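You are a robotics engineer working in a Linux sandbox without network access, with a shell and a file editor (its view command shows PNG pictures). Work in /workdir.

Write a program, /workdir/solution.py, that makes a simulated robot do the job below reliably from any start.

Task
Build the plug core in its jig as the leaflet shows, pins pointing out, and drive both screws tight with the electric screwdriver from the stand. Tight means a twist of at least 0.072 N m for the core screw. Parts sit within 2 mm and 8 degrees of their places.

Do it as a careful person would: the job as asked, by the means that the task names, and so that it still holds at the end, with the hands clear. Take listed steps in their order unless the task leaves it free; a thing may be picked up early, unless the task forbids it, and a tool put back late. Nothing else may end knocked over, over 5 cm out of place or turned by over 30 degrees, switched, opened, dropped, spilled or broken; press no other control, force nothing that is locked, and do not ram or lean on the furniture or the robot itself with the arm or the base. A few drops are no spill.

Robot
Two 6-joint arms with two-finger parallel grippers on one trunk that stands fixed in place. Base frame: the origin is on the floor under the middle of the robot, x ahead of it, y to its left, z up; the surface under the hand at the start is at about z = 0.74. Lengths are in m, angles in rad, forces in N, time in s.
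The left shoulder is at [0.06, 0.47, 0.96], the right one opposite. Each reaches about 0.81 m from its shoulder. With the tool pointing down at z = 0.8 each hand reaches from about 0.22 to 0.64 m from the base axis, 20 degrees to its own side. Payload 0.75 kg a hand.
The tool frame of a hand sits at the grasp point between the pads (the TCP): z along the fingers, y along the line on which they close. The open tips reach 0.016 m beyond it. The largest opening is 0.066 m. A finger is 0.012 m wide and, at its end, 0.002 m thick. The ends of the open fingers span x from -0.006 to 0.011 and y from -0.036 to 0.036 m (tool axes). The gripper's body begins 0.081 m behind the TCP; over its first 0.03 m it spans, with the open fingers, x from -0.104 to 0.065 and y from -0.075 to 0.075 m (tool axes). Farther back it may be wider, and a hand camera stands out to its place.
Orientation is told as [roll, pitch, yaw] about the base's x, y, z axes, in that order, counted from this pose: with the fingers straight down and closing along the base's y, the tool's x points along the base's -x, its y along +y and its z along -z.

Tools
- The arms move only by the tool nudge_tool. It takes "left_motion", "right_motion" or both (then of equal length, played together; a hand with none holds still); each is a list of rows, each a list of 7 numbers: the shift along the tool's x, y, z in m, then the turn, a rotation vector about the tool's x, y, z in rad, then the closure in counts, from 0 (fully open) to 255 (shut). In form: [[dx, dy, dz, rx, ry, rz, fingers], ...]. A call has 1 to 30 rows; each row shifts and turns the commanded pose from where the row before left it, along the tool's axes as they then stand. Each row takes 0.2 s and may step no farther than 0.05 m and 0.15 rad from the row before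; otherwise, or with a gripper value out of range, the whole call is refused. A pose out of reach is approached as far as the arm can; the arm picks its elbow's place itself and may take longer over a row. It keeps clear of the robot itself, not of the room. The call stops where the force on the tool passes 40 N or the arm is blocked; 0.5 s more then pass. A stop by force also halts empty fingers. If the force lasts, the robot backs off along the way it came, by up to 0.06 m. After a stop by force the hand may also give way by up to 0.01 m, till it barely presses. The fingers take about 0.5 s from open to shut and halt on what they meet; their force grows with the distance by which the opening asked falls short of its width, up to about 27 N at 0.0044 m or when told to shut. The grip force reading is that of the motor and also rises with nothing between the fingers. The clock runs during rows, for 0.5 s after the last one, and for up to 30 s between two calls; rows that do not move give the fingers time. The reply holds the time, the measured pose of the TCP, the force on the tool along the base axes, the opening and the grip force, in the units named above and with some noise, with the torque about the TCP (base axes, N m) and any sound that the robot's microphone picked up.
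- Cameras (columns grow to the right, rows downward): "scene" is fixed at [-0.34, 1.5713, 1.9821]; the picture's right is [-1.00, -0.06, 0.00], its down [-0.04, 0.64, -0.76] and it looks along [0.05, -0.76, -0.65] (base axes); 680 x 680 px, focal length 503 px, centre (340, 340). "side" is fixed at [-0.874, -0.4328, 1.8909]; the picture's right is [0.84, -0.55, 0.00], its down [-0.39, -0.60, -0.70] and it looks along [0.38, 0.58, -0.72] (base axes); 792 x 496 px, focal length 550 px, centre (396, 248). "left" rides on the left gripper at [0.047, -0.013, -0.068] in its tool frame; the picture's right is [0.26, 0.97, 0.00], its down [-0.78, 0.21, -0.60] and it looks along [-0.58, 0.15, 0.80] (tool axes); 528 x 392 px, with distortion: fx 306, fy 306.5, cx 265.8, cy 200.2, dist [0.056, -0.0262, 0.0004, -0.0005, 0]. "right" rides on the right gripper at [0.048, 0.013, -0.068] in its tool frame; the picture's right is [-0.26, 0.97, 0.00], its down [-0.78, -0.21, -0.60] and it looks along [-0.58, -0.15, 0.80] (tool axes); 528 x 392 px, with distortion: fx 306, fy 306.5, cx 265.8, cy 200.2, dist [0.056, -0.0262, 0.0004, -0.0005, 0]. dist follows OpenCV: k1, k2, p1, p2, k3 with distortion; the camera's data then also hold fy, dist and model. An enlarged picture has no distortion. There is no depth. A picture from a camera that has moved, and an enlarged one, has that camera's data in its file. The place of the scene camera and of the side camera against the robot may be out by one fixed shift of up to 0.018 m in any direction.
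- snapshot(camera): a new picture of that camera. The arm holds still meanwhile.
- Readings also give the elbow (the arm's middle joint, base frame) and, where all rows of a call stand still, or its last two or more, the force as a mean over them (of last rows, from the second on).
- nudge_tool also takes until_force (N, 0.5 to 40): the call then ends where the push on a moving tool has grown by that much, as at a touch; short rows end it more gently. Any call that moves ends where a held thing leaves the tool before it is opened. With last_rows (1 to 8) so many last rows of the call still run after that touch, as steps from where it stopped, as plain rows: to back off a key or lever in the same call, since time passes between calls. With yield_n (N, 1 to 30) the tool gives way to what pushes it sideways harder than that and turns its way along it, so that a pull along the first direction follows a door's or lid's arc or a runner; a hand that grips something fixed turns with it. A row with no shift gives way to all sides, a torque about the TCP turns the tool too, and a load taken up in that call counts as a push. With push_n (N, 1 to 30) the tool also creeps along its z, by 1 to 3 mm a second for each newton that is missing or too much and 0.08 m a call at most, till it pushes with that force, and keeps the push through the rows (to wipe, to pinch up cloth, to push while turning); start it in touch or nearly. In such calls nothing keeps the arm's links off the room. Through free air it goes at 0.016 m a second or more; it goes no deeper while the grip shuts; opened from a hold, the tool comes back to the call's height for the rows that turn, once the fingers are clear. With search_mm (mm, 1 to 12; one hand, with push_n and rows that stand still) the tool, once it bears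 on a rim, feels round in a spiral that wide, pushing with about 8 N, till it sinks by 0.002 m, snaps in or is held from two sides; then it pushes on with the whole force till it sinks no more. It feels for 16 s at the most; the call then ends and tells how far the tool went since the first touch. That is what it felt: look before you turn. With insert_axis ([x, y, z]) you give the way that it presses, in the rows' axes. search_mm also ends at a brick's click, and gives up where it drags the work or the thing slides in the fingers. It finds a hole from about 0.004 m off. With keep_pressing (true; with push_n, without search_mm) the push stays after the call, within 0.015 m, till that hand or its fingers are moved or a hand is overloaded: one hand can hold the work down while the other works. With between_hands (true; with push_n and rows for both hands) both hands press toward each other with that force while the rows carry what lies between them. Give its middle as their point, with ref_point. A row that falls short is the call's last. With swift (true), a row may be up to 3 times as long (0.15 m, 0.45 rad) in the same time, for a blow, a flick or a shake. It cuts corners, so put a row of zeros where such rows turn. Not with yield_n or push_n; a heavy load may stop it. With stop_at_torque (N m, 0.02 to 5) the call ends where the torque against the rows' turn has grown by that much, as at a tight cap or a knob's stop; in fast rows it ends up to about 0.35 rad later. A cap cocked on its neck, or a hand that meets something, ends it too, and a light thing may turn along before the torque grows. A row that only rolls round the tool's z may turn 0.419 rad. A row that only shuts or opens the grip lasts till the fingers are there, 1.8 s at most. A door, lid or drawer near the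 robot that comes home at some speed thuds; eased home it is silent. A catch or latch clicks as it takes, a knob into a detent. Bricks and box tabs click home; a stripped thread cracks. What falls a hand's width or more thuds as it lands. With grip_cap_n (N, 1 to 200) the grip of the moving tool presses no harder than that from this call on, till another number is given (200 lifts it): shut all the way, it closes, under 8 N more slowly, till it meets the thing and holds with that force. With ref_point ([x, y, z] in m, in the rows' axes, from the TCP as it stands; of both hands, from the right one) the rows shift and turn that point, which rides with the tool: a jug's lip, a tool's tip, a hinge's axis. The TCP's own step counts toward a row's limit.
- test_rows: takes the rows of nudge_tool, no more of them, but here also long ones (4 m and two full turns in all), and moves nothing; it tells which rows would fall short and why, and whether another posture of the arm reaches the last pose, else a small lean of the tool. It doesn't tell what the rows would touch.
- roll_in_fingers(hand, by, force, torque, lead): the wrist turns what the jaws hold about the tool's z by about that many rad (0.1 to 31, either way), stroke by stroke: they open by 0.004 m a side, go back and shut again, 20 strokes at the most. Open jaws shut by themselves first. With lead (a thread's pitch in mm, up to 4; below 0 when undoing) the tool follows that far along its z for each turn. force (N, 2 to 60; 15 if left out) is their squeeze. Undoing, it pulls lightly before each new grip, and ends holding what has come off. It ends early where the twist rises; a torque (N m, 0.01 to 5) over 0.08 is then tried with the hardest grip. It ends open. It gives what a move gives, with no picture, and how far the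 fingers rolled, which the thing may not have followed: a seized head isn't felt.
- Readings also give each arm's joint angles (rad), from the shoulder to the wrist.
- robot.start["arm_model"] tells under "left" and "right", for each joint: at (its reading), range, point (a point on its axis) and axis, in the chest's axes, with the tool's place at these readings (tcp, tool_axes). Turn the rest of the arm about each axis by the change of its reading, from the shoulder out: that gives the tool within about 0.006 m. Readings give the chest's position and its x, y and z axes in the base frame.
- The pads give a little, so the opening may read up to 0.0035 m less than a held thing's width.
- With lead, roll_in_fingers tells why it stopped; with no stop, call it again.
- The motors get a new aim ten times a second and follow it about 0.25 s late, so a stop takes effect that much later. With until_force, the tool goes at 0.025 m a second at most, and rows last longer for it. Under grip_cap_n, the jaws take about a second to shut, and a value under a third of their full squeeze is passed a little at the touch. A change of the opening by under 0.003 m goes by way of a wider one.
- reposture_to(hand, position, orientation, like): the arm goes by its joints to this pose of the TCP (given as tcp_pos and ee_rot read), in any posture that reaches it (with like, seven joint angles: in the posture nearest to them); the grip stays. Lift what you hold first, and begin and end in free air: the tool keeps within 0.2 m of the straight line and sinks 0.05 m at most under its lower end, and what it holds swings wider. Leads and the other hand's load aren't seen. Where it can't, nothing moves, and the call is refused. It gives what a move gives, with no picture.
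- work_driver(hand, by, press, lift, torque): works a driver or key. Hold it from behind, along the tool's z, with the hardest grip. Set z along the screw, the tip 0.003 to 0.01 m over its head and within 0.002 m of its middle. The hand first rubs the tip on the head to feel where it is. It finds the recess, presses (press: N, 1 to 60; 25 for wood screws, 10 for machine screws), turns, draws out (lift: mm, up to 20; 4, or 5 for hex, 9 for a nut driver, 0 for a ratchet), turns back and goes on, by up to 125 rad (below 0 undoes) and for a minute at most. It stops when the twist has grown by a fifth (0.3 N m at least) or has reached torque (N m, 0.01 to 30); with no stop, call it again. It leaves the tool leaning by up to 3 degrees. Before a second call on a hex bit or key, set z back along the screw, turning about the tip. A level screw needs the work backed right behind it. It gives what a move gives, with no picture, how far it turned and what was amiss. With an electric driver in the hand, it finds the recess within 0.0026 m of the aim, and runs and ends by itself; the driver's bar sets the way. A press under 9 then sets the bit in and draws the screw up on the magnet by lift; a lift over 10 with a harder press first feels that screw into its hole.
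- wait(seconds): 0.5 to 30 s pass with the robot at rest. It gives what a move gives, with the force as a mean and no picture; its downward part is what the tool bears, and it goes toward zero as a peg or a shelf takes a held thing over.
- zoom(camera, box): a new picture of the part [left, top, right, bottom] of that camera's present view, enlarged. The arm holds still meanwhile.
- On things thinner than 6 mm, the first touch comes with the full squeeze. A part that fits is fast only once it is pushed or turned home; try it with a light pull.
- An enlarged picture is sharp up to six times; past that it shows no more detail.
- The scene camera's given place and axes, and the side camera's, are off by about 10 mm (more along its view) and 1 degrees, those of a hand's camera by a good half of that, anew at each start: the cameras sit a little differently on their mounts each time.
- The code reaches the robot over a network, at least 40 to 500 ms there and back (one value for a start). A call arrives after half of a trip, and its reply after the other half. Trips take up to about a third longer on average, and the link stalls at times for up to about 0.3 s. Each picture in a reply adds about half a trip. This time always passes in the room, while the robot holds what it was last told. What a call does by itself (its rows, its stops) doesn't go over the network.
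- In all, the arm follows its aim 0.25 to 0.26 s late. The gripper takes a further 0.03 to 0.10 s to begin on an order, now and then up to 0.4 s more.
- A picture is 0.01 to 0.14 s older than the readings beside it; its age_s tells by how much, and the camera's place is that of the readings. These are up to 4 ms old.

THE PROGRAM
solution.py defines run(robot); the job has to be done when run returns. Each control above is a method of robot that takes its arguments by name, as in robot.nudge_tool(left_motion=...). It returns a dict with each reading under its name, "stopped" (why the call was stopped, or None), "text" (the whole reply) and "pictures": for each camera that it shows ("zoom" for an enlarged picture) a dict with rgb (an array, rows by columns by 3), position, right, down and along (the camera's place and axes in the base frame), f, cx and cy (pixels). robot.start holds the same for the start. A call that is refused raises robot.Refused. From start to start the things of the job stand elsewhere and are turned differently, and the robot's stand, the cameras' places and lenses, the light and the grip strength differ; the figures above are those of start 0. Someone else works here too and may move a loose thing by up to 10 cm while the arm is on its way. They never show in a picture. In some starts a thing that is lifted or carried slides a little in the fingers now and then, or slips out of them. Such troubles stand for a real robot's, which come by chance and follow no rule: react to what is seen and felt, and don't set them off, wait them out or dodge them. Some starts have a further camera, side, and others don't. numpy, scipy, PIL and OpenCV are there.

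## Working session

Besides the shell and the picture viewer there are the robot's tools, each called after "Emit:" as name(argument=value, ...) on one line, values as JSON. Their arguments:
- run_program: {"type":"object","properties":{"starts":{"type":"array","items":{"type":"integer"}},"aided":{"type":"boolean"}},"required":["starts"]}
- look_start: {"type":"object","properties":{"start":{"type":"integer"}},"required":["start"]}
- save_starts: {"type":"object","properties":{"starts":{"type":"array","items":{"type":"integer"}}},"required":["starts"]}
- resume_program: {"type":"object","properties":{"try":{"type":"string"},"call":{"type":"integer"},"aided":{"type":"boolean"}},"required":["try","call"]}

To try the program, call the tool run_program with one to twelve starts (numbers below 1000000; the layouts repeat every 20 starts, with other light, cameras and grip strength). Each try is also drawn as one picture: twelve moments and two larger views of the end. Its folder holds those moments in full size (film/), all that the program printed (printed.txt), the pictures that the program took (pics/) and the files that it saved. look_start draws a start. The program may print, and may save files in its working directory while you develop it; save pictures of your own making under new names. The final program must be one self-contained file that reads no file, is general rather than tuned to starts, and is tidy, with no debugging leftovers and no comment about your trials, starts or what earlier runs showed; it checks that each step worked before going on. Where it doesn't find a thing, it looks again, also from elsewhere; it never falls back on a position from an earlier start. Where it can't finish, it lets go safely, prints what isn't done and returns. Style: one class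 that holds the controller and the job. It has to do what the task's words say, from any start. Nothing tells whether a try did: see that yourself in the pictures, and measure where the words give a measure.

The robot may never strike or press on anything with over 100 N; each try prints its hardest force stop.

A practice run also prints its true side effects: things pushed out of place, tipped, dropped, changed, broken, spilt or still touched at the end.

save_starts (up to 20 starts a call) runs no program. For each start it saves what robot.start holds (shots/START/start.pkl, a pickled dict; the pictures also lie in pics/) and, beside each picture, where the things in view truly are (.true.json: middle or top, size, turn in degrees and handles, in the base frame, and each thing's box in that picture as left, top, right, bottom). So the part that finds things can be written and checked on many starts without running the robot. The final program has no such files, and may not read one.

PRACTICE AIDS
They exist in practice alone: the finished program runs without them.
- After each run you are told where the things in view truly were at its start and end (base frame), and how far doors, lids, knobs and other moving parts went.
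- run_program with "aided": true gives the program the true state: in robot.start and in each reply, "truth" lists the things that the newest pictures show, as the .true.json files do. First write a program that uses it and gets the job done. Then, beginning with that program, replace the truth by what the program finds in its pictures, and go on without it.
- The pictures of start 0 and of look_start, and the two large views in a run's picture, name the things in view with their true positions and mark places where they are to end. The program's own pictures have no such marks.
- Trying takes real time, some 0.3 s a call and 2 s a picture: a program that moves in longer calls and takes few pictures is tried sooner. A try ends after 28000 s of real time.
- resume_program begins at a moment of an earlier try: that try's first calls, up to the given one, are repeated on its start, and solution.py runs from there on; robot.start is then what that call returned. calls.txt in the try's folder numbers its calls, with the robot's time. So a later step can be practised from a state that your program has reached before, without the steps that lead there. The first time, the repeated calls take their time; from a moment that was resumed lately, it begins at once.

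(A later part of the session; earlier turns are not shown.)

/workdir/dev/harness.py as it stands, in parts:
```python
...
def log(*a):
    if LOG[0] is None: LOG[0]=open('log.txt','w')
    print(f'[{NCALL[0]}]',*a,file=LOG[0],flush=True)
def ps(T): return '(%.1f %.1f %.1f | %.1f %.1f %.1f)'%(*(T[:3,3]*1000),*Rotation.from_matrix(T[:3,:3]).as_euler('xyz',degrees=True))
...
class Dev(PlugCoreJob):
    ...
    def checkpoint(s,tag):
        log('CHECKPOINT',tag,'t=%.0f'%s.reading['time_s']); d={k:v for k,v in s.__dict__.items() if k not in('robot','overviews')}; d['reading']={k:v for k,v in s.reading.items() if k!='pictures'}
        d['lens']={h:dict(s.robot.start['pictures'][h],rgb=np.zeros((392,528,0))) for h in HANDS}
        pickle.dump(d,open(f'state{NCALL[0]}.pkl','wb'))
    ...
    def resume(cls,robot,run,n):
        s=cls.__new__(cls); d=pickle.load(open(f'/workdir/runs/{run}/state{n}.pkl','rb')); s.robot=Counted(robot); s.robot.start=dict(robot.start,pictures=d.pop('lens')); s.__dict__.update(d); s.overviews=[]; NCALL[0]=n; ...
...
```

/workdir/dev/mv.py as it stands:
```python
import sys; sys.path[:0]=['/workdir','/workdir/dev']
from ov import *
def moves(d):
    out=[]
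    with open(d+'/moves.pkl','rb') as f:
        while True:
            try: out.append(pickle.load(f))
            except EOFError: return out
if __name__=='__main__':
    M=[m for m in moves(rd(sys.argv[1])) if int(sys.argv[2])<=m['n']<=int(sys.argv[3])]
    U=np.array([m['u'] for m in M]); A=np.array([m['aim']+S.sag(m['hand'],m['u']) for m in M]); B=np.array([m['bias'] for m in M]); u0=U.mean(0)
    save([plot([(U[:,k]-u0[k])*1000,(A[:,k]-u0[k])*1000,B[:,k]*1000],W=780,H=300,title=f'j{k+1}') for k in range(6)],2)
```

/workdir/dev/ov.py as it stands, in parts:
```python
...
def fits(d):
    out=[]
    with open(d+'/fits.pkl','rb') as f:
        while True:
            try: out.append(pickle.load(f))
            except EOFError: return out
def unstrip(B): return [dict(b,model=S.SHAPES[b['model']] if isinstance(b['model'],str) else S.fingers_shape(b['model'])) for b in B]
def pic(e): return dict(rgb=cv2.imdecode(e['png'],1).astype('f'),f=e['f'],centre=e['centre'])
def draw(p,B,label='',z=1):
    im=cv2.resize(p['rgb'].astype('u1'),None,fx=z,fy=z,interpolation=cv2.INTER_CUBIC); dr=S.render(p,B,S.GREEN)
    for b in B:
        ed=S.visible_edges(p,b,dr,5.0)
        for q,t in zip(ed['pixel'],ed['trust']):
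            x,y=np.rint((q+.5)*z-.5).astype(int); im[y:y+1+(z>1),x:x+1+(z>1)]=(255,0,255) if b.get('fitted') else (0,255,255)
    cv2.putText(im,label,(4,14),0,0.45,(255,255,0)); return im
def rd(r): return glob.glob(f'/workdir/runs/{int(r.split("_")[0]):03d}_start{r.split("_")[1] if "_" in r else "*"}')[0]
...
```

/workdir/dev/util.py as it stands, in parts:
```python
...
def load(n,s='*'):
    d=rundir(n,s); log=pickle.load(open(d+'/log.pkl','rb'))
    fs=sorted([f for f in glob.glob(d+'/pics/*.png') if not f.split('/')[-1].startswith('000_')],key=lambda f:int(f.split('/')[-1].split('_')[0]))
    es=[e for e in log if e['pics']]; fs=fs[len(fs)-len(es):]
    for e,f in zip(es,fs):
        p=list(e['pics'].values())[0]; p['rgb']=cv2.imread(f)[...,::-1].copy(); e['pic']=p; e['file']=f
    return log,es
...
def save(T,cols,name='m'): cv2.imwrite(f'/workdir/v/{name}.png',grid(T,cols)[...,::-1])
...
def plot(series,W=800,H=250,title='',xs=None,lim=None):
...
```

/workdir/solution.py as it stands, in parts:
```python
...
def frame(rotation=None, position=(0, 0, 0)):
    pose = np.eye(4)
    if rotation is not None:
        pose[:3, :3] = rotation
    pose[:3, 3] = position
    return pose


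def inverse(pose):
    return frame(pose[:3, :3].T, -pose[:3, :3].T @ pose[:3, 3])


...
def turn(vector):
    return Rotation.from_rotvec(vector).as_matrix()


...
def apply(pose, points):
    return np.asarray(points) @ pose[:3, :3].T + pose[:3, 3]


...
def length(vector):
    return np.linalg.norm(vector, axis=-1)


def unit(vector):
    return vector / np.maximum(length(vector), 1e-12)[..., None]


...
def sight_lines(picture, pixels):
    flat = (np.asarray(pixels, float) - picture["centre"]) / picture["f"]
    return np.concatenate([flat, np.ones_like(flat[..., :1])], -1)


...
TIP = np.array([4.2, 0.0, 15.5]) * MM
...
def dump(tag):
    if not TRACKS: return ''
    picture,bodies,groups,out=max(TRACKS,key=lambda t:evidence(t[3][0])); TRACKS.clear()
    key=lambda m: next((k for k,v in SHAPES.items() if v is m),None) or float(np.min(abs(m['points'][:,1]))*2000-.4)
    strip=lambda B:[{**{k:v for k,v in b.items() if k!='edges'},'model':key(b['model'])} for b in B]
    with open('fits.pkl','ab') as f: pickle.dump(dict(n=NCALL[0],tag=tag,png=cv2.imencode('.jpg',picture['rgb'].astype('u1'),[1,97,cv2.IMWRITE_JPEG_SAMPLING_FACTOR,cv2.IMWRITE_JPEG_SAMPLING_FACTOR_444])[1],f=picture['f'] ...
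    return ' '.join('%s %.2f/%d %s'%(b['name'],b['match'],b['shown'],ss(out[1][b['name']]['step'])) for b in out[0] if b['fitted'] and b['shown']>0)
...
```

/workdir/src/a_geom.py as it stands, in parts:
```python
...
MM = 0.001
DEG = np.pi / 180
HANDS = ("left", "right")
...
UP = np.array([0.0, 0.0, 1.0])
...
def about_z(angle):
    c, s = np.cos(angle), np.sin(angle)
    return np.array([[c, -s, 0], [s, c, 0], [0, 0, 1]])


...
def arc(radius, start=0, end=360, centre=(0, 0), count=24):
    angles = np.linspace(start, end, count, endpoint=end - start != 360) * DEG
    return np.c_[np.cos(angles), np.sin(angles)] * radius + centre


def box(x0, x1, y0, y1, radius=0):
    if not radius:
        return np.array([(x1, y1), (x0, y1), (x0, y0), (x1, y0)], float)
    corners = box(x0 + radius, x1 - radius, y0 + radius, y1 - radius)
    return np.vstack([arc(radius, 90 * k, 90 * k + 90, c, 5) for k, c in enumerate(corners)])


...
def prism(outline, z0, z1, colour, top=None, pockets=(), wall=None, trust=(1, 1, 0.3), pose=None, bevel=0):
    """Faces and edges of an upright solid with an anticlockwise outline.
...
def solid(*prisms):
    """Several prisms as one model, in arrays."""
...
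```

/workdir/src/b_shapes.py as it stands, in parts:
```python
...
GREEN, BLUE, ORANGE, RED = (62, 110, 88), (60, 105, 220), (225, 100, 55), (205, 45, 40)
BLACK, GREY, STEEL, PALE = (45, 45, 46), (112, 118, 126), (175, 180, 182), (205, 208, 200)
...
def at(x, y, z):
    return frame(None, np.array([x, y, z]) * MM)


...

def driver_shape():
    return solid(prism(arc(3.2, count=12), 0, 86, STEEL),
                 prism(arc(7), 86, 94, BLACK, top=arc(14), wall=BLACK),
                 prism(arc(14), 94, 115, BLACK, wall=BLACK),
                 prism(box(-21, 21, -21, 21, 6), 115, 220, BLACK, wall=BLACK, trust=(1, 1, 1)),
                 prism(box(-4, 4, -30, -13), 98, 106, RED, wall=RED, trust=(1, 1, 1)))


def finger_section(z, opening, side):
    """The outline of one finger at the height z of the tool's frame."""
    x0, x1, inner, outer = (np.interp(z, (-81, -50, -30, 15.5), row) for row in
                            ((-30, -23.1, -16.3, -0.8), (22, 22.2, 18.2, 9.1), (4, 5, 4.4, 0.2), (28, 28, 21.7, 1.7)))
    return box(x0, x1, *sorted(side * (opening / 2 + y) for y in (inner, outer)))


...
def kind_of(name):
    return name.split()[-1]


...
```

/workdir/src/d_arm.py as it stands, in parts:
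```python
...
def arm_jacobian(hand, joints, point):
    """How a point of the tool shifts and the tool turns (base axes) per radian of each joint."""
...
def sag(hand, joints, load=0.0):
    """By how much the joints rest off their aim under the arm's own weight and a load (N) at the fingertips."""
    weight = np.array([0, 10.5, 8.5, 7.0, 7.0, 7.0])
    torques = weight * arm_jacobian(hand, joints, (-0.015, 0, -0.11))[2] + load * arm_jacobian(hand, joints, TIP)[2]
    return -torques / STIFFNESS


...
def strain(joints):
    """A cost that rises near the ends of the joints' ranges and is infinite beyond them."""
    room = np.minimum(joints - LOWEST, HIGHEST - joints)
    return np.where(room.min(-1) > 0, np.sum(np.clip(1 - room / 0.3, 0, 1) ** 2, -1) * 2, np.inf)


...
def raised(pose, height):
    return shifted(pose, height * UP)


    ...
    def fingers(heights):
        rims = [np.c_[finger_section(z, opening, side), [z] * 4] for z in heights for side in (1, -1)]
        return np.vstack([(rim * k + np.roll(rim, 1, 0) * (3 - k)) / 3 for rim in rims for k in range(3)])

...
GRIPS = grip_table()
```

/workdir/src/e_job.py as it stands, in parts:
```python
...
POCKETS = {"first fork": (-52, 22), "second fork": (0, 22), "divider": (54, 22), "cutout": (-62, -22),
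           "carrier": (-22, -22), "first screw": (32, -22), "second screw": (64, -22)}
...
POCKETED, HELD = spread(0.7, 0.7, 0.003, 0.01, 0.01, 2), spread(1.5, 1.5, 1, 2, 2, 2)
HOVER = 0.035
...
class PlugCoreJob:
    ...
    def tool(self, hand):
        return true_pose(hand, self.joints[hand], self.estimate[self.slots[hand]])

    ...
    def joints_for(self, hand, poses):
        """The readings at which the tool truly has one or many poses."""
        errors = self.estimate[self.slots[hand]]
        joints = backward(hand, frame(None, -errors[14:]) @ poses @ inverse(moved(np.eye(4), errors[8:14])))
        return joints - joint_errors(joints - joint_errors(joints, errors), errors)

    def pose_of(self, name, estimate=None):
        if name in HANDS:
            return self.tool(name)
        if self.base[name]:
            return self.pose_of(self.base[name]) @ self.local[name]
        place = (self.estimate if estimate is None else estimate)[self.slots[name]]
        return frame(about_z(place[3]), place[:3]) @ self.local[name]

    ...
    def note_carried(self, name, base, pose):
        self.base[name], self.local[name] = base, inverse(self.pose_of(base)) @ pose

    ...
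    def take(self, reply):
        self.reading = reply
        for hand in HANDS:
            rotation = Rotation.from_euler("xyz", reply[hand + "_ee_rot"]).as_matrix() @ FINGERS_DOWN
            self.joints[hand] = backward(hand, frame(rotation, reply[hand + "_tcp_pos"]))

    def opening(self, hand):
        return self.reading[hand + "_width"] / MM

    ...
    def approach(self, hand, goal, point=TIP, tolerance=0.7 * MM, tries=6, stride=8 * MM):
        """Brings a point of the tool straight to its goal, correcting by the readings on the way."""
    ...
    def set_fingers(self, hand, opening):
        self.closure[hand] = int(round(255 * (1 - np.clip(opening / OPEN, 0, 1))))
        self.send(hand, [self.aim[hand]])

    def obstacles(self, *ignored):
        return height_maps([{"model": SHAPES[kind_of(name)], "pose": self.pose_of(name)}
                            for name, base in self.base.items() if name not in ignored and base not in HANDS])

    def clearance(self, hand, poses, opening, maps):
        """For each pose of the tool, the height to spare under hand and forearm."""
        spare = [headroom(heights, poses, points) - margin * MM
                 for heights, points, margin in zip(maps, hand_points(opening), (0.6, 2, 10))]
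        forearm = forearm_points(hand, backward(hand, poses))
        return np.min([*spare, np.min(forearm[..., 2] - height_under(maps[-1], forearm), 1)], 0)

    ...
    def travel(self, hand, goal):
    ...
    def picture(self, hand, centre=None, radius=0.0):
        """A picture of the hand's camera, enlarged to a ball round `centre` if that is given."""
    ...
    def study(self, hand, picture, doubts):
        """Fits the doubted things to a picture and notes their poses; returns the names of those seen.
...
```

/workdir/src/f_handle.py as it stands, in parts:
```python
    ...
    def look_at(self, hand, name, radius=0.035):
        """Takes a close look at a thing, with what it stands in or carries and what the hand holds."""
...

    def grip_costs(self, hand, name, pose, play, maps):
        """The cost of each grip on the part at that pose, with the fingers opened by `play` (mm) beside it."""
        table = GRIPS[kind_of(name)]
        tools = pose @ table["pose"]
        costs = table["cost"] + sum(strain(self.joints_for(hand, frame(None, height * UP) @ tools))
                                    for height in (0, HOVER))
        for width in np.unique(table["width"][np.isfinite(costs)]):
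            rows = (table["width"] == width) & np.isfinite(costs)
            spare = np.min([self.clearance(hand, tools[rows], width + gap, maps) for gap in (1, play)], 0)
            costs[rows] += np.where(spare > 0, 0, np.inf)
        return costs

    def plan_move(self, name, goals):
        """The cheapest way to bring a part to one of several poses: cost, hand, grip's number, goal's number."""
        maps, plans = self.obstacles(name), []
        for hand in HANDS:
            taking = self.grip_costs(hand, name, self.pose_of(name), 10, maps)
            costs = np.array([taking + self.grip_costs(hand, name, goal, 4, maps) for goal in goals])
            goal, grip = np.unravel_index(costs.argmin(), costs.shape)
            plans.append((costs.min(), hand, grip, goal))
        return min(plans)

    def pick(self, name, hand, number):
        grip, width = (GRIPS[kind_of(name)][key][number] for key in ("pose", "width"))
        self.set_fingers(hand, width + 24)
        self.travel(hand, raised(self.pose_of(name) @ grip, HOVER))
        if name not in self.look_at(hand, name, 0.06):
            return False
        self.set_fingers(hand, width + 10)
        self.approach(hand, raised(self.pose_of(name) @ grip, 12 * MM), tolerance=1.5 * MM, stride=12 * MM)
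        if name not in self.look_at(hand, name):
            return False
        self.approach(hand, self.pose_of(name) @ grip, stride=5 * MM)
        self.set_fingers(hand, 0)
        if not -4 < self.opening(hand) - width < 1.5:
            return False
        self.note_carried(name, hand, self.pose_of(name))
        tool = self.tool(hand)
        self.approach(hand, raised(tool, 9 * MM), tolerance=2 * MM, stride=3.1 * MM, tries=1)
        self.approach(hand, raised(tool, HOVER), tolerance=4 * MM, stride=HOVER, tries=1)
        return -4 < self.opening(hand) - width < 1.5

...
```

View /workdir/v/m.png

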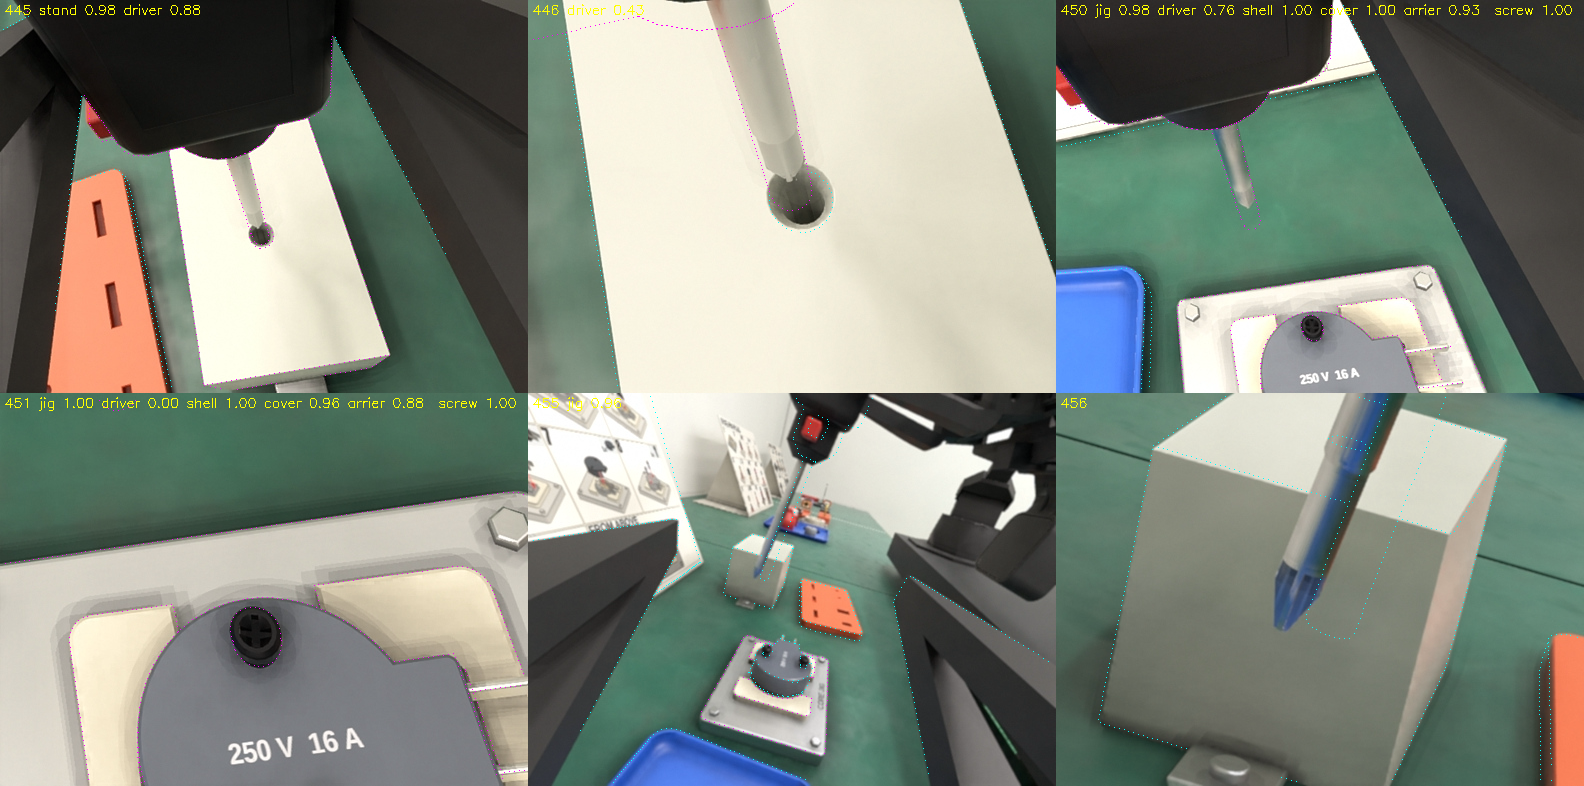

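```bash
cd /workdir && python - <<'E'
import sys; sys.path[:0]=['/workdir','/workdir/dev']
from mv import *
np.set_printoptions(precision=0)
for r in ('16','17'):
  for m in moves(rd(r))[::2]:
    if m['hand']=='right': print(r,m['n'],np.array2string(m['u'],precision=2),(m['u']-m['aim'])*1000,S.sag('right',m['u'],2.5*bool(m['held']))*1000,m['F'],m['held'])
E
```

```text
16 424 [ 1.34  0.42  2.11 -1.59  1.14 -0.61] [-8. 21.  7. -2. -5.  3.] [ -0.  13.   7.  31. -12.  -0.] [0.8, 1.4, -0.9] []
16 428 [ 1.13  0.54  2.04 -1.79  1.03 -0.54] [-0.  1. 23. -1. -7.  5.] [ -0.  14.   7.  26. -13.  -0.] [-1.0, -2.1, 0.9] []
16 430 [ 1.07  0.6   1.99 -1.83  1.   -0.54] [ 4.  6. 18.  3.  1.  9.] [ -0.  15.   7.  25. -13.  -0.] [-0.8, -1.2, 0.9] []
16 432 [ 1.04  0.62  1.97 -1.85  0.97 -0.54] [-8.  4. 19. -7. -6.  9.] [ -0.  15.   7.  24. -12.  -0.] [0.0, -2.2, 0.8] []
16 435 [ 1.04  0.62  1.96 -1.84  0.97 -0.54] [-9. 25. 13. -1. -9.  7.] [ -0.  15.   7.  24. -12.  -0.] [1.2, 0.7, 0.5] []
16 438 [ 1.04  0.59  1.97 -1.83  0.96 -0.57] [-1. 38.  9. -6. -9. 14.] [ -0.  19.  11.  49. -23.  -0.] [1.0, 2.1, -5.7] ['driver']
16 440 [ 1.04  0.54  1.97 -1.8   0.94 -0.62] [-12.  29.   9.  -1. -18.   9.] [ -0.  19.  11.  52. -22.  -0.] [1.0, 2.3, -4.8] ['driver']
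16 442 [ 1.04  0.51  1.97 -1.79  0.94 -0.65] [-14.  29.  13.  -2. -22.  11.] [ -0.  19.  12.  54. -22.  -0.] [1.7, 0.9, -4.8] ['driver']
16 444 [ 1.04  0.48  1.97 -1.76  0.94 -0.69] [ -2.  33.  29.  -9. -11.  21.] [ -0.  19.  12.  57. -21.  -0.] [0.6, -0.1, -4.5] ['driver']
16 446 [ 1.04  0.45  1.96 -1.72  0.93 -0.75] [  1.  28.  28.   3. -11.  10.] [ -0.  19.  13.  60. -20.  -0.] [-0.2, -0.9, -4.7] ['driver']
16 448 [ 1.04  0.42  1.95 -1.72  0.93 -0.78] [-10.  29.  27.  -2. -13.  14.] [ -0.  19.  13.  62. -19.  -0.] [0.5, -0.3, -4.8] ['driver']
16 450 [ 1.04  0.39  1.94 -1.69  0.93 -0.83] [ -9.  31.  22.  14. -10.  -2.] [ -0.  19.  13.  65. -18.  -0.] [0.3, 0.2, -4.1] ['driver']
16 452 [ 1.04  0.39  1.94 -1.69  0.92 -0.83] [ -1.  11.  22.  -5. -11.  16.] [ -0.  19.  13.  64. -18.  -0.] [-0.6, 0.5, -2.7] ['driver']
17 425 [0.09 0.66 1.77 1.44 1.24 0.75] [-0. 13. -2. -8.  8. -0.] [ -0.  16.   8. -36. -11.   0.] [0.1, 0.1, 1.6] []
17 428 [0.16 0.69 1.78 1.5  1.19 0.73] [-9. 14. -4. -8.  7. -1.] [ -0.  16.   8. -34. -11.  -0.] [0.2, -0.3, 0.8] []
17 430 [0.23 0.71 1.8  1.56 1.12 0.71] [-8. 10. -1. -7.  7. -2.] [ -0.  16.   7. -31. -11.  -0.] [0.2, 0.6, 0.7] []
17 433 [0.23 0.71 1.8  1.56 1.12 0.71] [-0. 29.  2. -8.  4.  3.] [ -0.  16.   7. -31. -11.  -0.] [1.2, 0.7, 0.4] []
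17 435 [0.23 0.67 1.8  1.56 1.12 0.75] [-10.  39.  11. -12.  -2.  -5.] [ -0.  20.  11. -64. -22.  -0.] [0.7, -1.0, -5.5] ['driver']
17 437 [0.23 0.63 1.79 1.54 1.12 0.8 ] [-12.  46.  14.  -8.   2. -11.] [ -0.  20.  11. -67. -20.  -0.] [0.8, -0.4, -5.7] ['driver']
17 439 [0.23 0.58 1.79 1.51 1.12 0.85] [-12.  41.  16. -12.   1.  -7.] [ -0.  20.  12. -71. -19.  -0.] [0.5, 0.8, -4.4] ['driver']
17 441 [0.23 0.54 1.78 1.48 1.12 0.91] [-10.  39.  16. -16.  -2.  -3.] [ -0.  20.  12. -74. -18.  -0.] [-0.4, 0.4, -4.6] ['driver']
17 443 [0.23 0.5  1.77 1.47 1.13 0.95] [ -4.  38.  22.  -7.  -2. -13.] [ -0.  20.  13. -77. -17.  -0.] [-0.2, 0.0, -4.5] ['driver']
17 449 [ 1.37  0.98  0.97 -1.48  1.29 -1.17] [ -5.   6.  30.  15. -10.   8.] [ -0.  27.  15. 102. -10.  -0.] [-0.9, 1.4, -2.4] ['driver']
```

```bash
cd /workdir && python - <<'E'
import sys; sys.path[:0]=['/workdir','/workdir/dev']
from mv import *
np.set_printoptions(precision=2)
M=[m for r in ('12','14','15','16','17') for m in moves(rd(r)) if m['n']!=453]+[m for m in moves(rd('13')) if m['n']<160]
D=np.array([m['u']-m['aim'] for m in M]); J=[S.arm_jacobian(m['hand'],m['u'],np.zeros(3)) for m in M]
tau=np.array([j.T@np.r_[m['F'],m['M']] for j,m in zip(J,M)])
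G=np.array([[S.arm_jacobian(m['hand'],m['u'],np.array(p))[2] for p in ((0,0,-.11),(-.1,0,-.11))] for m in M])
for k in range(6):
    # tau = K*D + w*g  (force reading has gravity taken out)
    A=np.c_[D[:,k],G[:,0,k],G[:,1,k]-G[:,0,k]]; x=np.linalg.lstsq(A,tau[:,k],rcond=None)[0]
    B=np.c_[tau[:,k],G[:,0,k],G[:,1,k]-G[:,0,k]]; y=np.linalg.lstsq(B,D[:,k],rcond=None)[0]
    print(k+1,x,'| K',round(1/y[0],1),-y[1:]/y[0],'res mrad',round(np.std(B@y-D[:,k])*1000,1),'corr %.2f'%np.corrcoef(tau[:,k],D[:,k])[0,1], y[1:]*1000)
save([plot([D[:,k]*1000],xs=tau[:,k],W=500,H=300,title=f'j{k+1} tau {tau[:,k].min():.2f} {tau[:,k].max():.2f}') for k in range(6)],3)
E
```

```text
1 [39.98  0.    0.  ] | K 120.6 [-0. -0.] res mrad 5.4 corr 0.58 [0. 0.]
2 [60.24  2.45 -0.83] | K 199.9 [ 7.69 -2.26] res mrad 12.1 corr 0.52 [-38.47  11.33]
3 [47.68  1.86 -1.53] | K 169.7 [ 6.55 -4.25] res mrad 7.8 corr 0.51 [-38.62  25.06]
4 [ 2.94 -4.24 -0.84] | K 297.0 [20.23  0.49] res mrad 4.3 corr 0.19 [-68.13  -1.65]
5 [20.51 -2.54  0.07] | K 320.8 [26.51 11.49] res mrad 5.6 corr 0.28 [-82.65 -35.82]
6 [1.74 0.   0.65] | K 12.8 [0.   0.26] res mrad 5.4 corr 0.37 [ -0.   -19.94]
```

View /workdir/v/m.png

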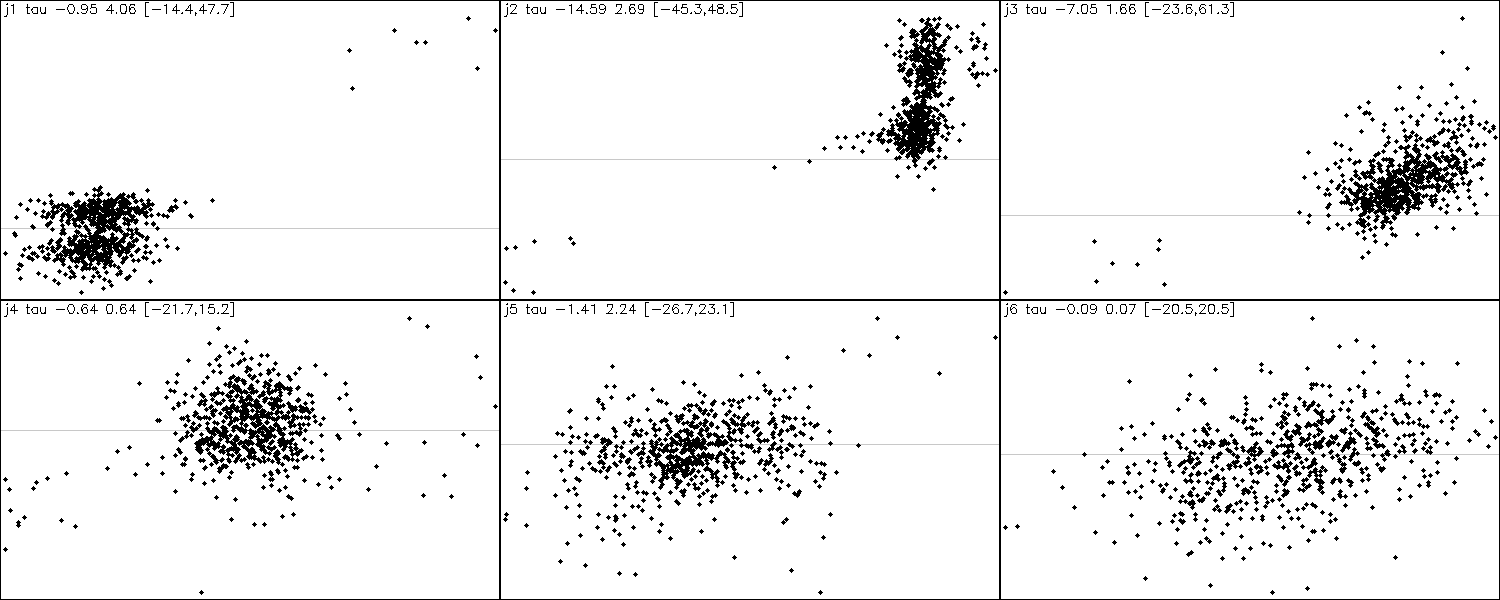

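```bash
cd /workdir && sed -i 's/STIFFNESS = np.array.*/STIFFNESS = np.array([90.0, 265.0, 227.0, 90.0, 90.0, 15.0])/' src/d_arm.py && ./mk t4 && python - <<'E'
import sys; sys.path[:0]=['/workdir','/workdir/dev']
from ov import *
F={e['n']:e for e in fits(rd('17'))}
def crop(n,x0,y0,w,h,z):
    im=(255*(pic(F[n])['rgb']/255)**.6).astype('u1')[y0:y0+h,x0:x0+w]; return cv2.resize(im,None,fx=z,fy=z,interpolation=cv2.INTER_CUBIC)
save([crop(455,200,0,150,200,4),crop(456,170,0,200,266,3),crop(450,100,60,150,200,4)],3)
for n in (451,456):
    b=[b for b in F[n]['out'] if b['name'] in('jig','driver')]; print(n,[(x['name'],S.ps(x['pose'])) for x in b])
E
```

```text
451 [('jig', '(83.1 151.4 244.6 | 135.3 9.9 -12.6)'), ('driver', '(38.9 57.1 191.3 | -169.4 37.7 82.9)')]
456 [('jig', '(-17.4 89.7 280.2 | 176.8 -68.9 -70.4)'), ('driver', '(-21.8 -10.4 229.7 | 111.0 -2.3 22.2)')]
```

View /workdir/v/m.png

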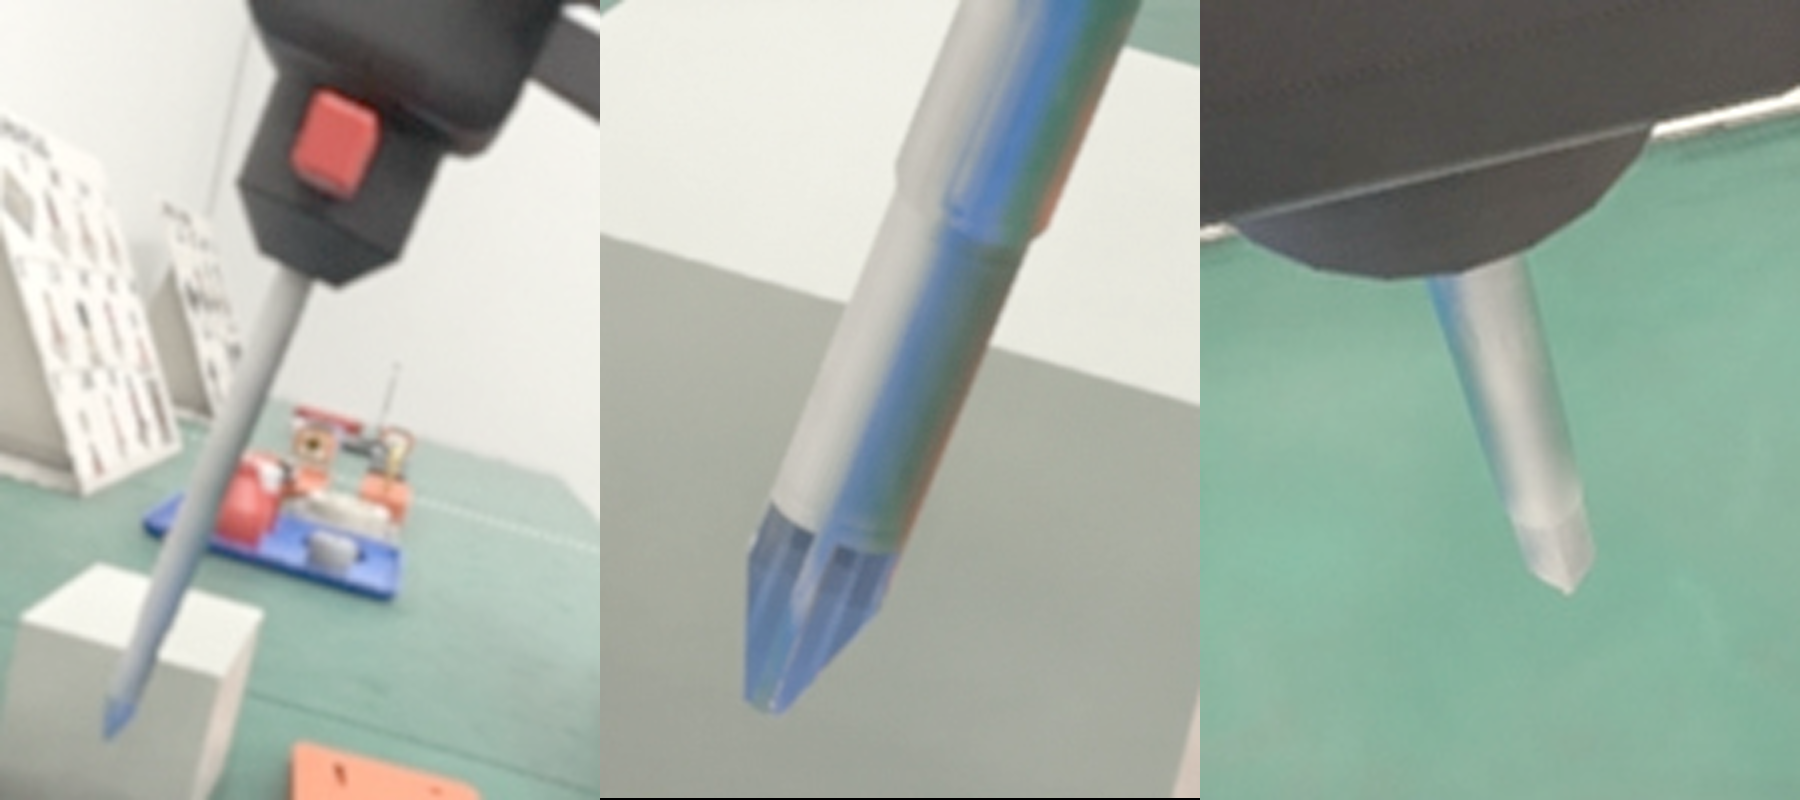

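```bash
cd /workdir && python - <<'E'
import sys; sys.path[:0]=['/workdir','/workdir/dev']
from ov import *
from solution import *
F={e['n']:e for e in fits(rd('17'))}
cam=lambda n: inverse([b for b in F[n]['out'] if b['name']=='jig'][0]['pose'])
def ray(n,x,y): C=cam(n); return C[:3,3],unit(C[:3,:3]@sight_lines(F[n],(x-.5,y-.5)))
def meet(a,b):
    t=np.linalg.lstsq(np.c_[a[1],-b[1]],b[0]-a[0],rcond=None)[0]; p,q=a[0]+t[0]*a[1],b[0]+t[1]*b[1]; return (p+q)/2,length(p-q)*1000,t[0]*1000
tip,e,_=meet(ray(450,191.5,206),ray(456,225,236)); print(tip*1000,e)
n1=np.cross(ray(450,191.5,206)[1],ray(450,169,128)[1]); n2=np.cross(ray(456,225,236)[1],ray(455,280,55.5)[1]); ax=unit(np.cross(n1,n2)); ax*=np.sign(ax[2]); print(ax)
for nm,r in (('step',ray(456,293.3,68.3)),('cone',ray(456,242,193)),('nose0',ray(455,274.2,67)),('nose1',ray(455,280,55.5)),('n1l',ray(455,260,45.7)),('n1r',ray(455,300,65)),('sh',ray(456,268.7,54.7)),('sh',ray(456,319,76)),('bit',ray(456,228,167)),('bit',ray(456,270.3,184))): print(nm,np.round(meet((tip,ax),r)[1:],2))
B=unstrip(F[450]['out']); d=[b for b in B if b['name']=='driver'][0]; old=cam(450)@d['pose']; print(ps(old))
P=frame(turn(np.cross(old[:3,2],ax))@old[:3,:3],tip); tool=cam(450)@B[0]['pose']; print('grip',ps(inverse(P)@tool),apply(inverse(P)@tool,TIP)*1000)
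pickle.dump(inverse(cam(450))@P,open('dev/drv.pkl','wb'))
d['pose']=inverse(cam(450))@P
B2=unstrip(F[455]['out']); [b for b in B2 if b['name']=='driver'][0]['pose']=inverse(cam(455))@P
g=lambda p:dict(p,rgb=255*(p['rgb']/255)**.6)
save([draw(g(pic(F[450])),B,'',2)[:500,:700],draw(g(pic(F[455])),B2,'',4)[:500,800:1500],draw(g(pic(F[432])),unstrip(F[432]['out']),'',2)[:700,150:850],draw(g(pic(F[426])),unstrip(F[426]['out']),'',2)[:700,150:850]],2)
E
```

```text
[-13.64  39.38 105.5 ] 3.8686124191571585
[ 0.01 -0.14  0.99]
step [ 1.77 22.86]
cone [1.74 5.45]
nose0 [ 0.68 86.18]
nose1 [ 1.31 93.66]
n1l [12.3  93.72]
n1r [15.1  93.66]
sh [ 1.59 23.23]
sh [ 5.   23.25]
bit [1.07 7.92]
bit [4.56 8.  ]
(-13.0 32.7 111.7 | -0.4 6.9 -88.3)
grip (19.5 -0.1 141.2 | -178.7 -72.1 176.7) [  3.45   0.41 140.43]
```

View /workdir/v/m.png

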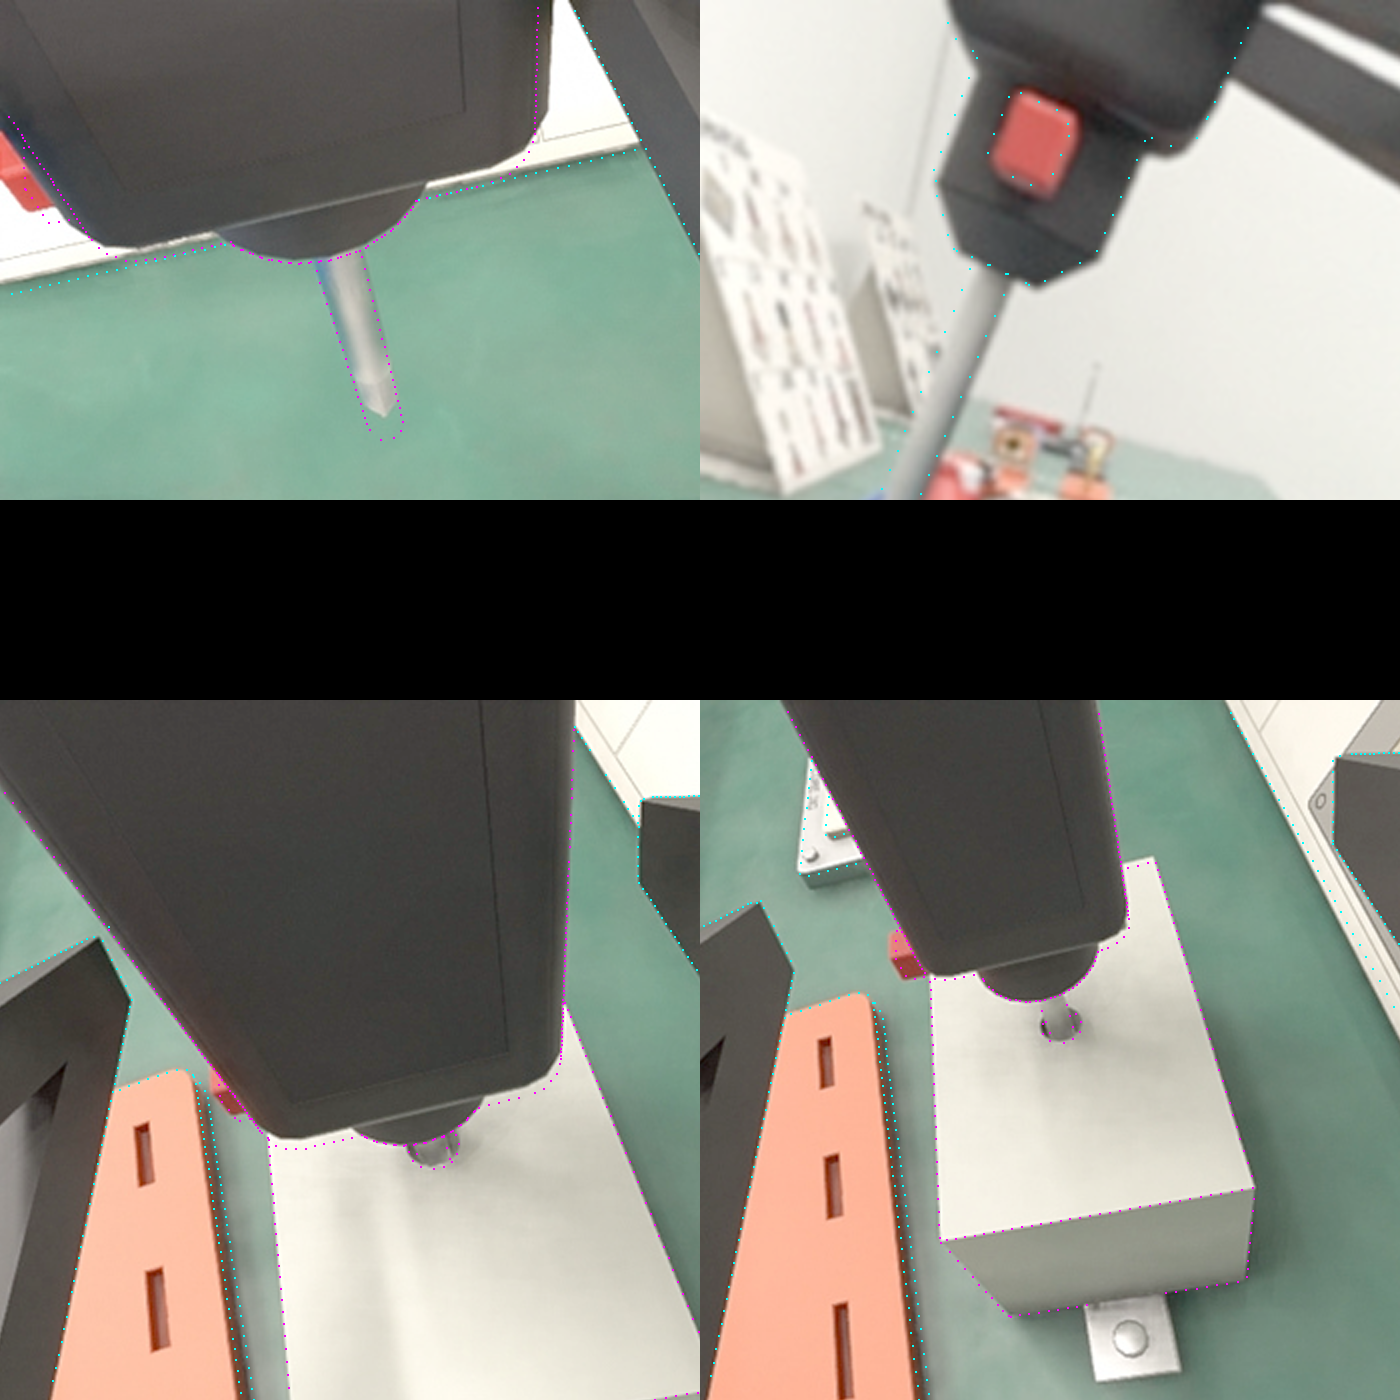

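```bash
cd /workdir && python - <<'E'
p='src/b_shapes.py'; s=open(p).read()
a=s.index('def driver_shape'); b=s.index('def finger_section')
s=s[:a]+'''def driver_shape():
    chrome, plastic = {"wall": STEEL, "trust": (1, 1, 1)}, {"wall": BLACK, "trust": (1, 1, 1)}
    return solid(prism(arc(0.85, count=12), 0, 5.5, STEEL, top=arc(2.8, count=12), **chrome),
                 prism(arc(2.8, count=12), 5.5, 23, STEEL, **chrome),
                 prism(arc(3.3, count=12), 23, 86, STEEL, wall=STEEL, trust=(0, 0.4, 0)),
                 prism(arc(7), 86, 93.7, BLACK, top=arc(13.8), **plastic),
                 prism(arc(13.8), 93.7, 117, BLACK, **plastic),
                 prism(box(-21, 21, -21, 21, 5.5), 116.8, 220, BLACK, **plastic),
                 prism(box(-4, 4, -30, -13), 98, 108, RED, wall=RED, trust=(0.3, 0.3, 0.3)))


'''+s[b:]
open(p,'w').write(s)
p='src/f_handle.py'; s=open(p).read()
a=s.index('    def grip_costs'); b=s.index('    def pick(')
s=s[:a]+'''    def grip_costs(self, hand, name, pose, play, maps):
        """Cost and joints for each grip on the part at that pose, with `play` (mm) between it and the fingers."""
        table = GRIPS[kind_of(name)]
        tools = pose @ table["pose"]
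        joints = self.joints_for(hand, tools)
        costs = table["cost"] / 2 + strain(joints) + strain(self.joints_for(hand, frame(None, HOVER * UP) @ tools))
        for width in np.unique(table["width"][np.isfinite(costs)]):
            rows = (table["width"] == width) & np.isfinite(costs)
            spare = np.min([self.clearance(hand, tools[rows], width + gap, maps) for gap in (1, play)], 0)
            costs[rows] += np.where(spare > 0, 0, np.inf)
        return costs, joints

    def plan_move(self, name, goals):
        """The cheapest way to bring a part to one of several poses: cost, hand, grip's number, goal's number."""
        maps, plans = self.obstacles(name), []
        for hand in HANDS:
            taking, start = self.grip_costs(hand, name, self.pose_of(name), 10, maps)
            placing, ends = map(np.array, zip(*[self.grip_costs(hand, name, goal, 6, maps) for goal in goals]))
            costs = taking + placing + (ends - start) ** 2 @ (0, 0, 0, 1 if name == "driver" else 0.02, 0, 0.01)
            goal, grip = np.unravel_index(costs.argmin(), costs.shape)
            plans.append((costs.min(), hand, grip, goal))
        return min(plans)

'''+s[b:]
open(p,'w').write(s)
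E
cat > dev/t4.py <<'E'
def fixold(j):
    j.local['shell'][2,3]=.012; j.local['cover'][2,3]=.008; j.load={h:0. for h in HANDS}
    for n in POCKETS: j.local[n][2,3]=.004
def run(robot):
    j=Dev.resume(robot,'015_start3',422); fixold(j)
    goals=[j.pose_of('first screw')@at(0,0,21)@frame(about_z(a*DEG)) for a in range(0,360,10)]
    cost,hand,number,goal=j.plan_move('driver',goals); grip=GRIPS['driver']['pose'][number]
    log('PLAN',cost,hand,ps(grip),goal,j.joints_for(hand,j.pose_of('driver')@grip),j.joints_for(hand,goals[goal]@grip))
    j.travel(hand,j.pose_of('driver')@grip@at(0,0,-50)); j.look_at(hand,'stand',.12)
    j.approach(hand,j.pose_of('driver')@grip,stride=15*MM,tolerance=1*MM); j.look_at(hand,'stand',.1)
    j.set_fingers(hand,0); j.note_carried('driver',hand,j.pose_of('driver')); log('W',j.opening(hand)); j.load[hand]=2.5
    log('GRIP',ps(inverse(j.local['driver'])))
    j.approach(hand,raised(j.tool(hand),.08),stride=8*MM,tolerance=2*MM)
    def ld():
        j.study(hand,j.picture(hand,apply(j.pose_of('driver'),(0,0,.08)),.04),{'driver':HELD}); log('GRIP',ps(inverse(j.local['driver'])))
    ld()
    R=goals[goal][:3,:3]
    g=lambda h: frame(R,apply(j.pose_of('first screw'),(0,0,.021+h)))@inverse(j.local['driver'])
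    j.travel(hand,g(.03)); ld(); j.look_at(hand,'cover',.08)
    j.approach(hand,g(.007),j.local['driver'][:3,3],tolerance=1*MM); ld(); j.look_at(hand,'first screw',.03)
    j.approach(hand,g(.006),j.local['driver'][:3,3],tolerance=1*MM); j.R=R
    j.checkpoint('hover')
    try:
        j.take(j.robot.work_driver(hand=hand,by=100,press=10,lift=4,torque=0.3)); log(j.reading['text'])
    except robot.Refused as e: log('REFUSED',e)
    ld(); j.look_at(hand,'cover',.05)
E
./mk t4
```

```text
(no output)
```

Emit:
resume_program(try="015_start3", call=422)

```text
start 3: the program ran to its end; ended at 661 s after 37 calls; force stops 0; side effects: hc tools power is still touched; picture: runs/018_start3/film.png
truly, at the start (base frame, m): core shell middle [0.394, 0.273, 0.75], turned -95.0 degrees; core cover middle [0.379, 0.154, 0.752], turned -170.0 degrees; thermal cutout middle [0.465, 0.01, 0.748], turned 13.0 degrees; prong carrier middle [0.304, -0.173, 0.752], turned -83.0 degrees; electric cross screwdriver middle [0.439, -0.18, 0.899], turned -90.0 degrees; shell tray middle [0.39, 0.227, 0.747], turned -95.0 degrees; core leaflet middle [0.635, -0.005, 0.873], turned -89.0 degrees; core parts holder middle [0.328, -0.183, 0.745], turned -83.0 degrees
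truly, at the end (base frame, m): core shell middle [0.37, 0.035, 0.758], turned -90.0 degrees; core cover middle [0.37, 0.036, 0.768], turned -90.0 degrees; prong carrier middle [0.37, 0.004, 0.764], turned -91.0 degrees; core screw middle [0.386, 0.04, 0.774], turned -12.0 degrees; core screw middle [0.353, 0.04, 0.774], turned 10.0 degrees; electric cross screwdriver middle [0.416, 0.054, 0.91], turned -68.0 degrees; way bar (green end pushed in: it drives in; red: o middle [0.406, 0.059, 0.86], slid to 0.005 (shut -0.005, open 0.005); electric cross screwdriver shaft middle [0.405, 0.067, 0.807], turned to -39.5 degrees (shut 0.0, open 360.0); core leaflet middle [0.635, -0.005, 0.873], turned -89.0 degrees; shell tray middle [0.39, 0.227, 0.747], turned -95.0 degrees; core parts holder middle [0.328, -0.186, 0.745], turned -84.0 degrees; rocker switch middle [0.275, 0.565, 0.765], turned -90.0 degrees; cord inlet middle [0.275, 0.508, 0.755], turned -90.0 degrees; safety shutter middle [0.34, 0.507, 0.75], turned -90.0 degrees; safety shutter middle [0.34, 0.565, 0.75], turned -90.0 degrees; surge module middle [0.275, 0.623, 0.754], turned -90.0 degrees
truly, parts that move: way bar (green end pushed in: it drives in; red: o slides from -5 (shut) to 5 (open) mm: 5 at the start, 5 to 5 on the way, 5 at the end; electric cross screwdriver shaft turns from 0 (shut) to 360 (open) degrees: 0 at the start, -39.5 to 0 on the way, -39.5 at the end
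```

```bash
cd /workdir; cut -c1-330 runs/018_start3/log.txt | grep -vE "MAP|left_|chest|elbow|approach" | sed -E 's/ (shell|carrier) .*//'; python dev/ov.py 18 $(grep study runs/018_start3/log.txt | grep -oE '^\[[0-9]+' | tr -d '[' | tail -6)
```

```text
[422] PLAN 0.0726150606116859 right (16.0 0.0 136.4 | 180.0 -70.0 180.0) 30 [0.22 0.72 1.77 1.51 1.13 0.73] [0.69 0.9  1.23 1.45 1.04 1.13]
[425]  travel r [0.1  0.66 1.78 1.41 1.23 0.75] (-3.5 0.1 -4.1 | -0.7 0.7 -0.7)
[426]   study r stand 0.90/630 (-2.3 0.6 -1.6 | 0.3 0.1 0.2) driver 0.99/647 (-0.7 -0.6 -0.0 | 0.0 -0.0 -0.5)
[432]   study r stand 0.93/720 (-0.7 0.8 -1.0 | 0.5 0.3 0.1) driver 0.98/845 (0.0 -0.0 0.0 | 0.0 -0.0 0.6)
[433] W 41.5
[433] GRIP (15.3 0.4 137.7 | 179.6 -70.4 180.0)
[444]   study r driver 0.92/744 (1.0 0.2 -0.1 | -0.1 -0.9 -0.1)
[444] GRIP (16.5 0.0 137.5 | 179.3 -71.3 -179.7)
[445]  travel r [0.68 0.83 1.23 1.45 1.05 1.18] (-0.6 1.0 -8.5 | -0.6 0.3 0.3)
[446]   study r driver 0.85/835 (-0.3 0.0 0.0 | 0.0 0.2 0.2)
[446] GRIP (16.4 0.0 137.5 | 179.4 -71.2 -180.0)
[447]   study r jig 0.79/1110 (-2.6 -0.6 -3.3 | -0.1 -0.1 0.3) driver 0.84/717 (0.1 0.0 -0.2 | 0.0 -0.1 -0.1)
[453]   study r driver 0.81/865 (0.6 -0.0 0.4 | -0.0 -0.2 0.4)
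[453] GRIP (16.5 -0.1 137.3 | 179.5 -71.5 179.7)
[454]   study r jig 0.59/982 (-0.1 -0.2 -3.5 | 0.3 0.0 -0.1) driver 0.30/443 (0.2 -0.7 0.2 | -1.0 1.0 -0.2)
[456] CHECKPOINT hover t=636
[457] STOPPED the bit has left its recess
[457] time_s: 660.2
right_tcp_pos: [0.418, 0.0432, 0.8903]
right_ee_rot: [-0.318, 1.408, -1.511]
right_contact_force: [-0.1, 0.9, 0.3]
right_ft_torque: [0.17, 0.08, -0.02]
right_width: 0.0415
right_finger_force: 22.2
right_joint angles: [0.653, 0.998, 0.0, 1.101, 1.573, 1.26, 1.112]
turned: 0.0
stopped: the bit has left its recess
[458]   study r driver 0.87/819 (5.3 -1.2 -0.5 | -0.5 -2.1 -0.4)
[458] GRIP (16.3 0.0 137.3 | 177.7 -73.6 -178.2)
[459]   study r jig 0.74/995 (0.5 -0.6 -1.8 | 0.1 0.2 0.1) driver 0.90/646 (0.3 0.5 -0.8 | 0.3 -0.4 -0.4)
```

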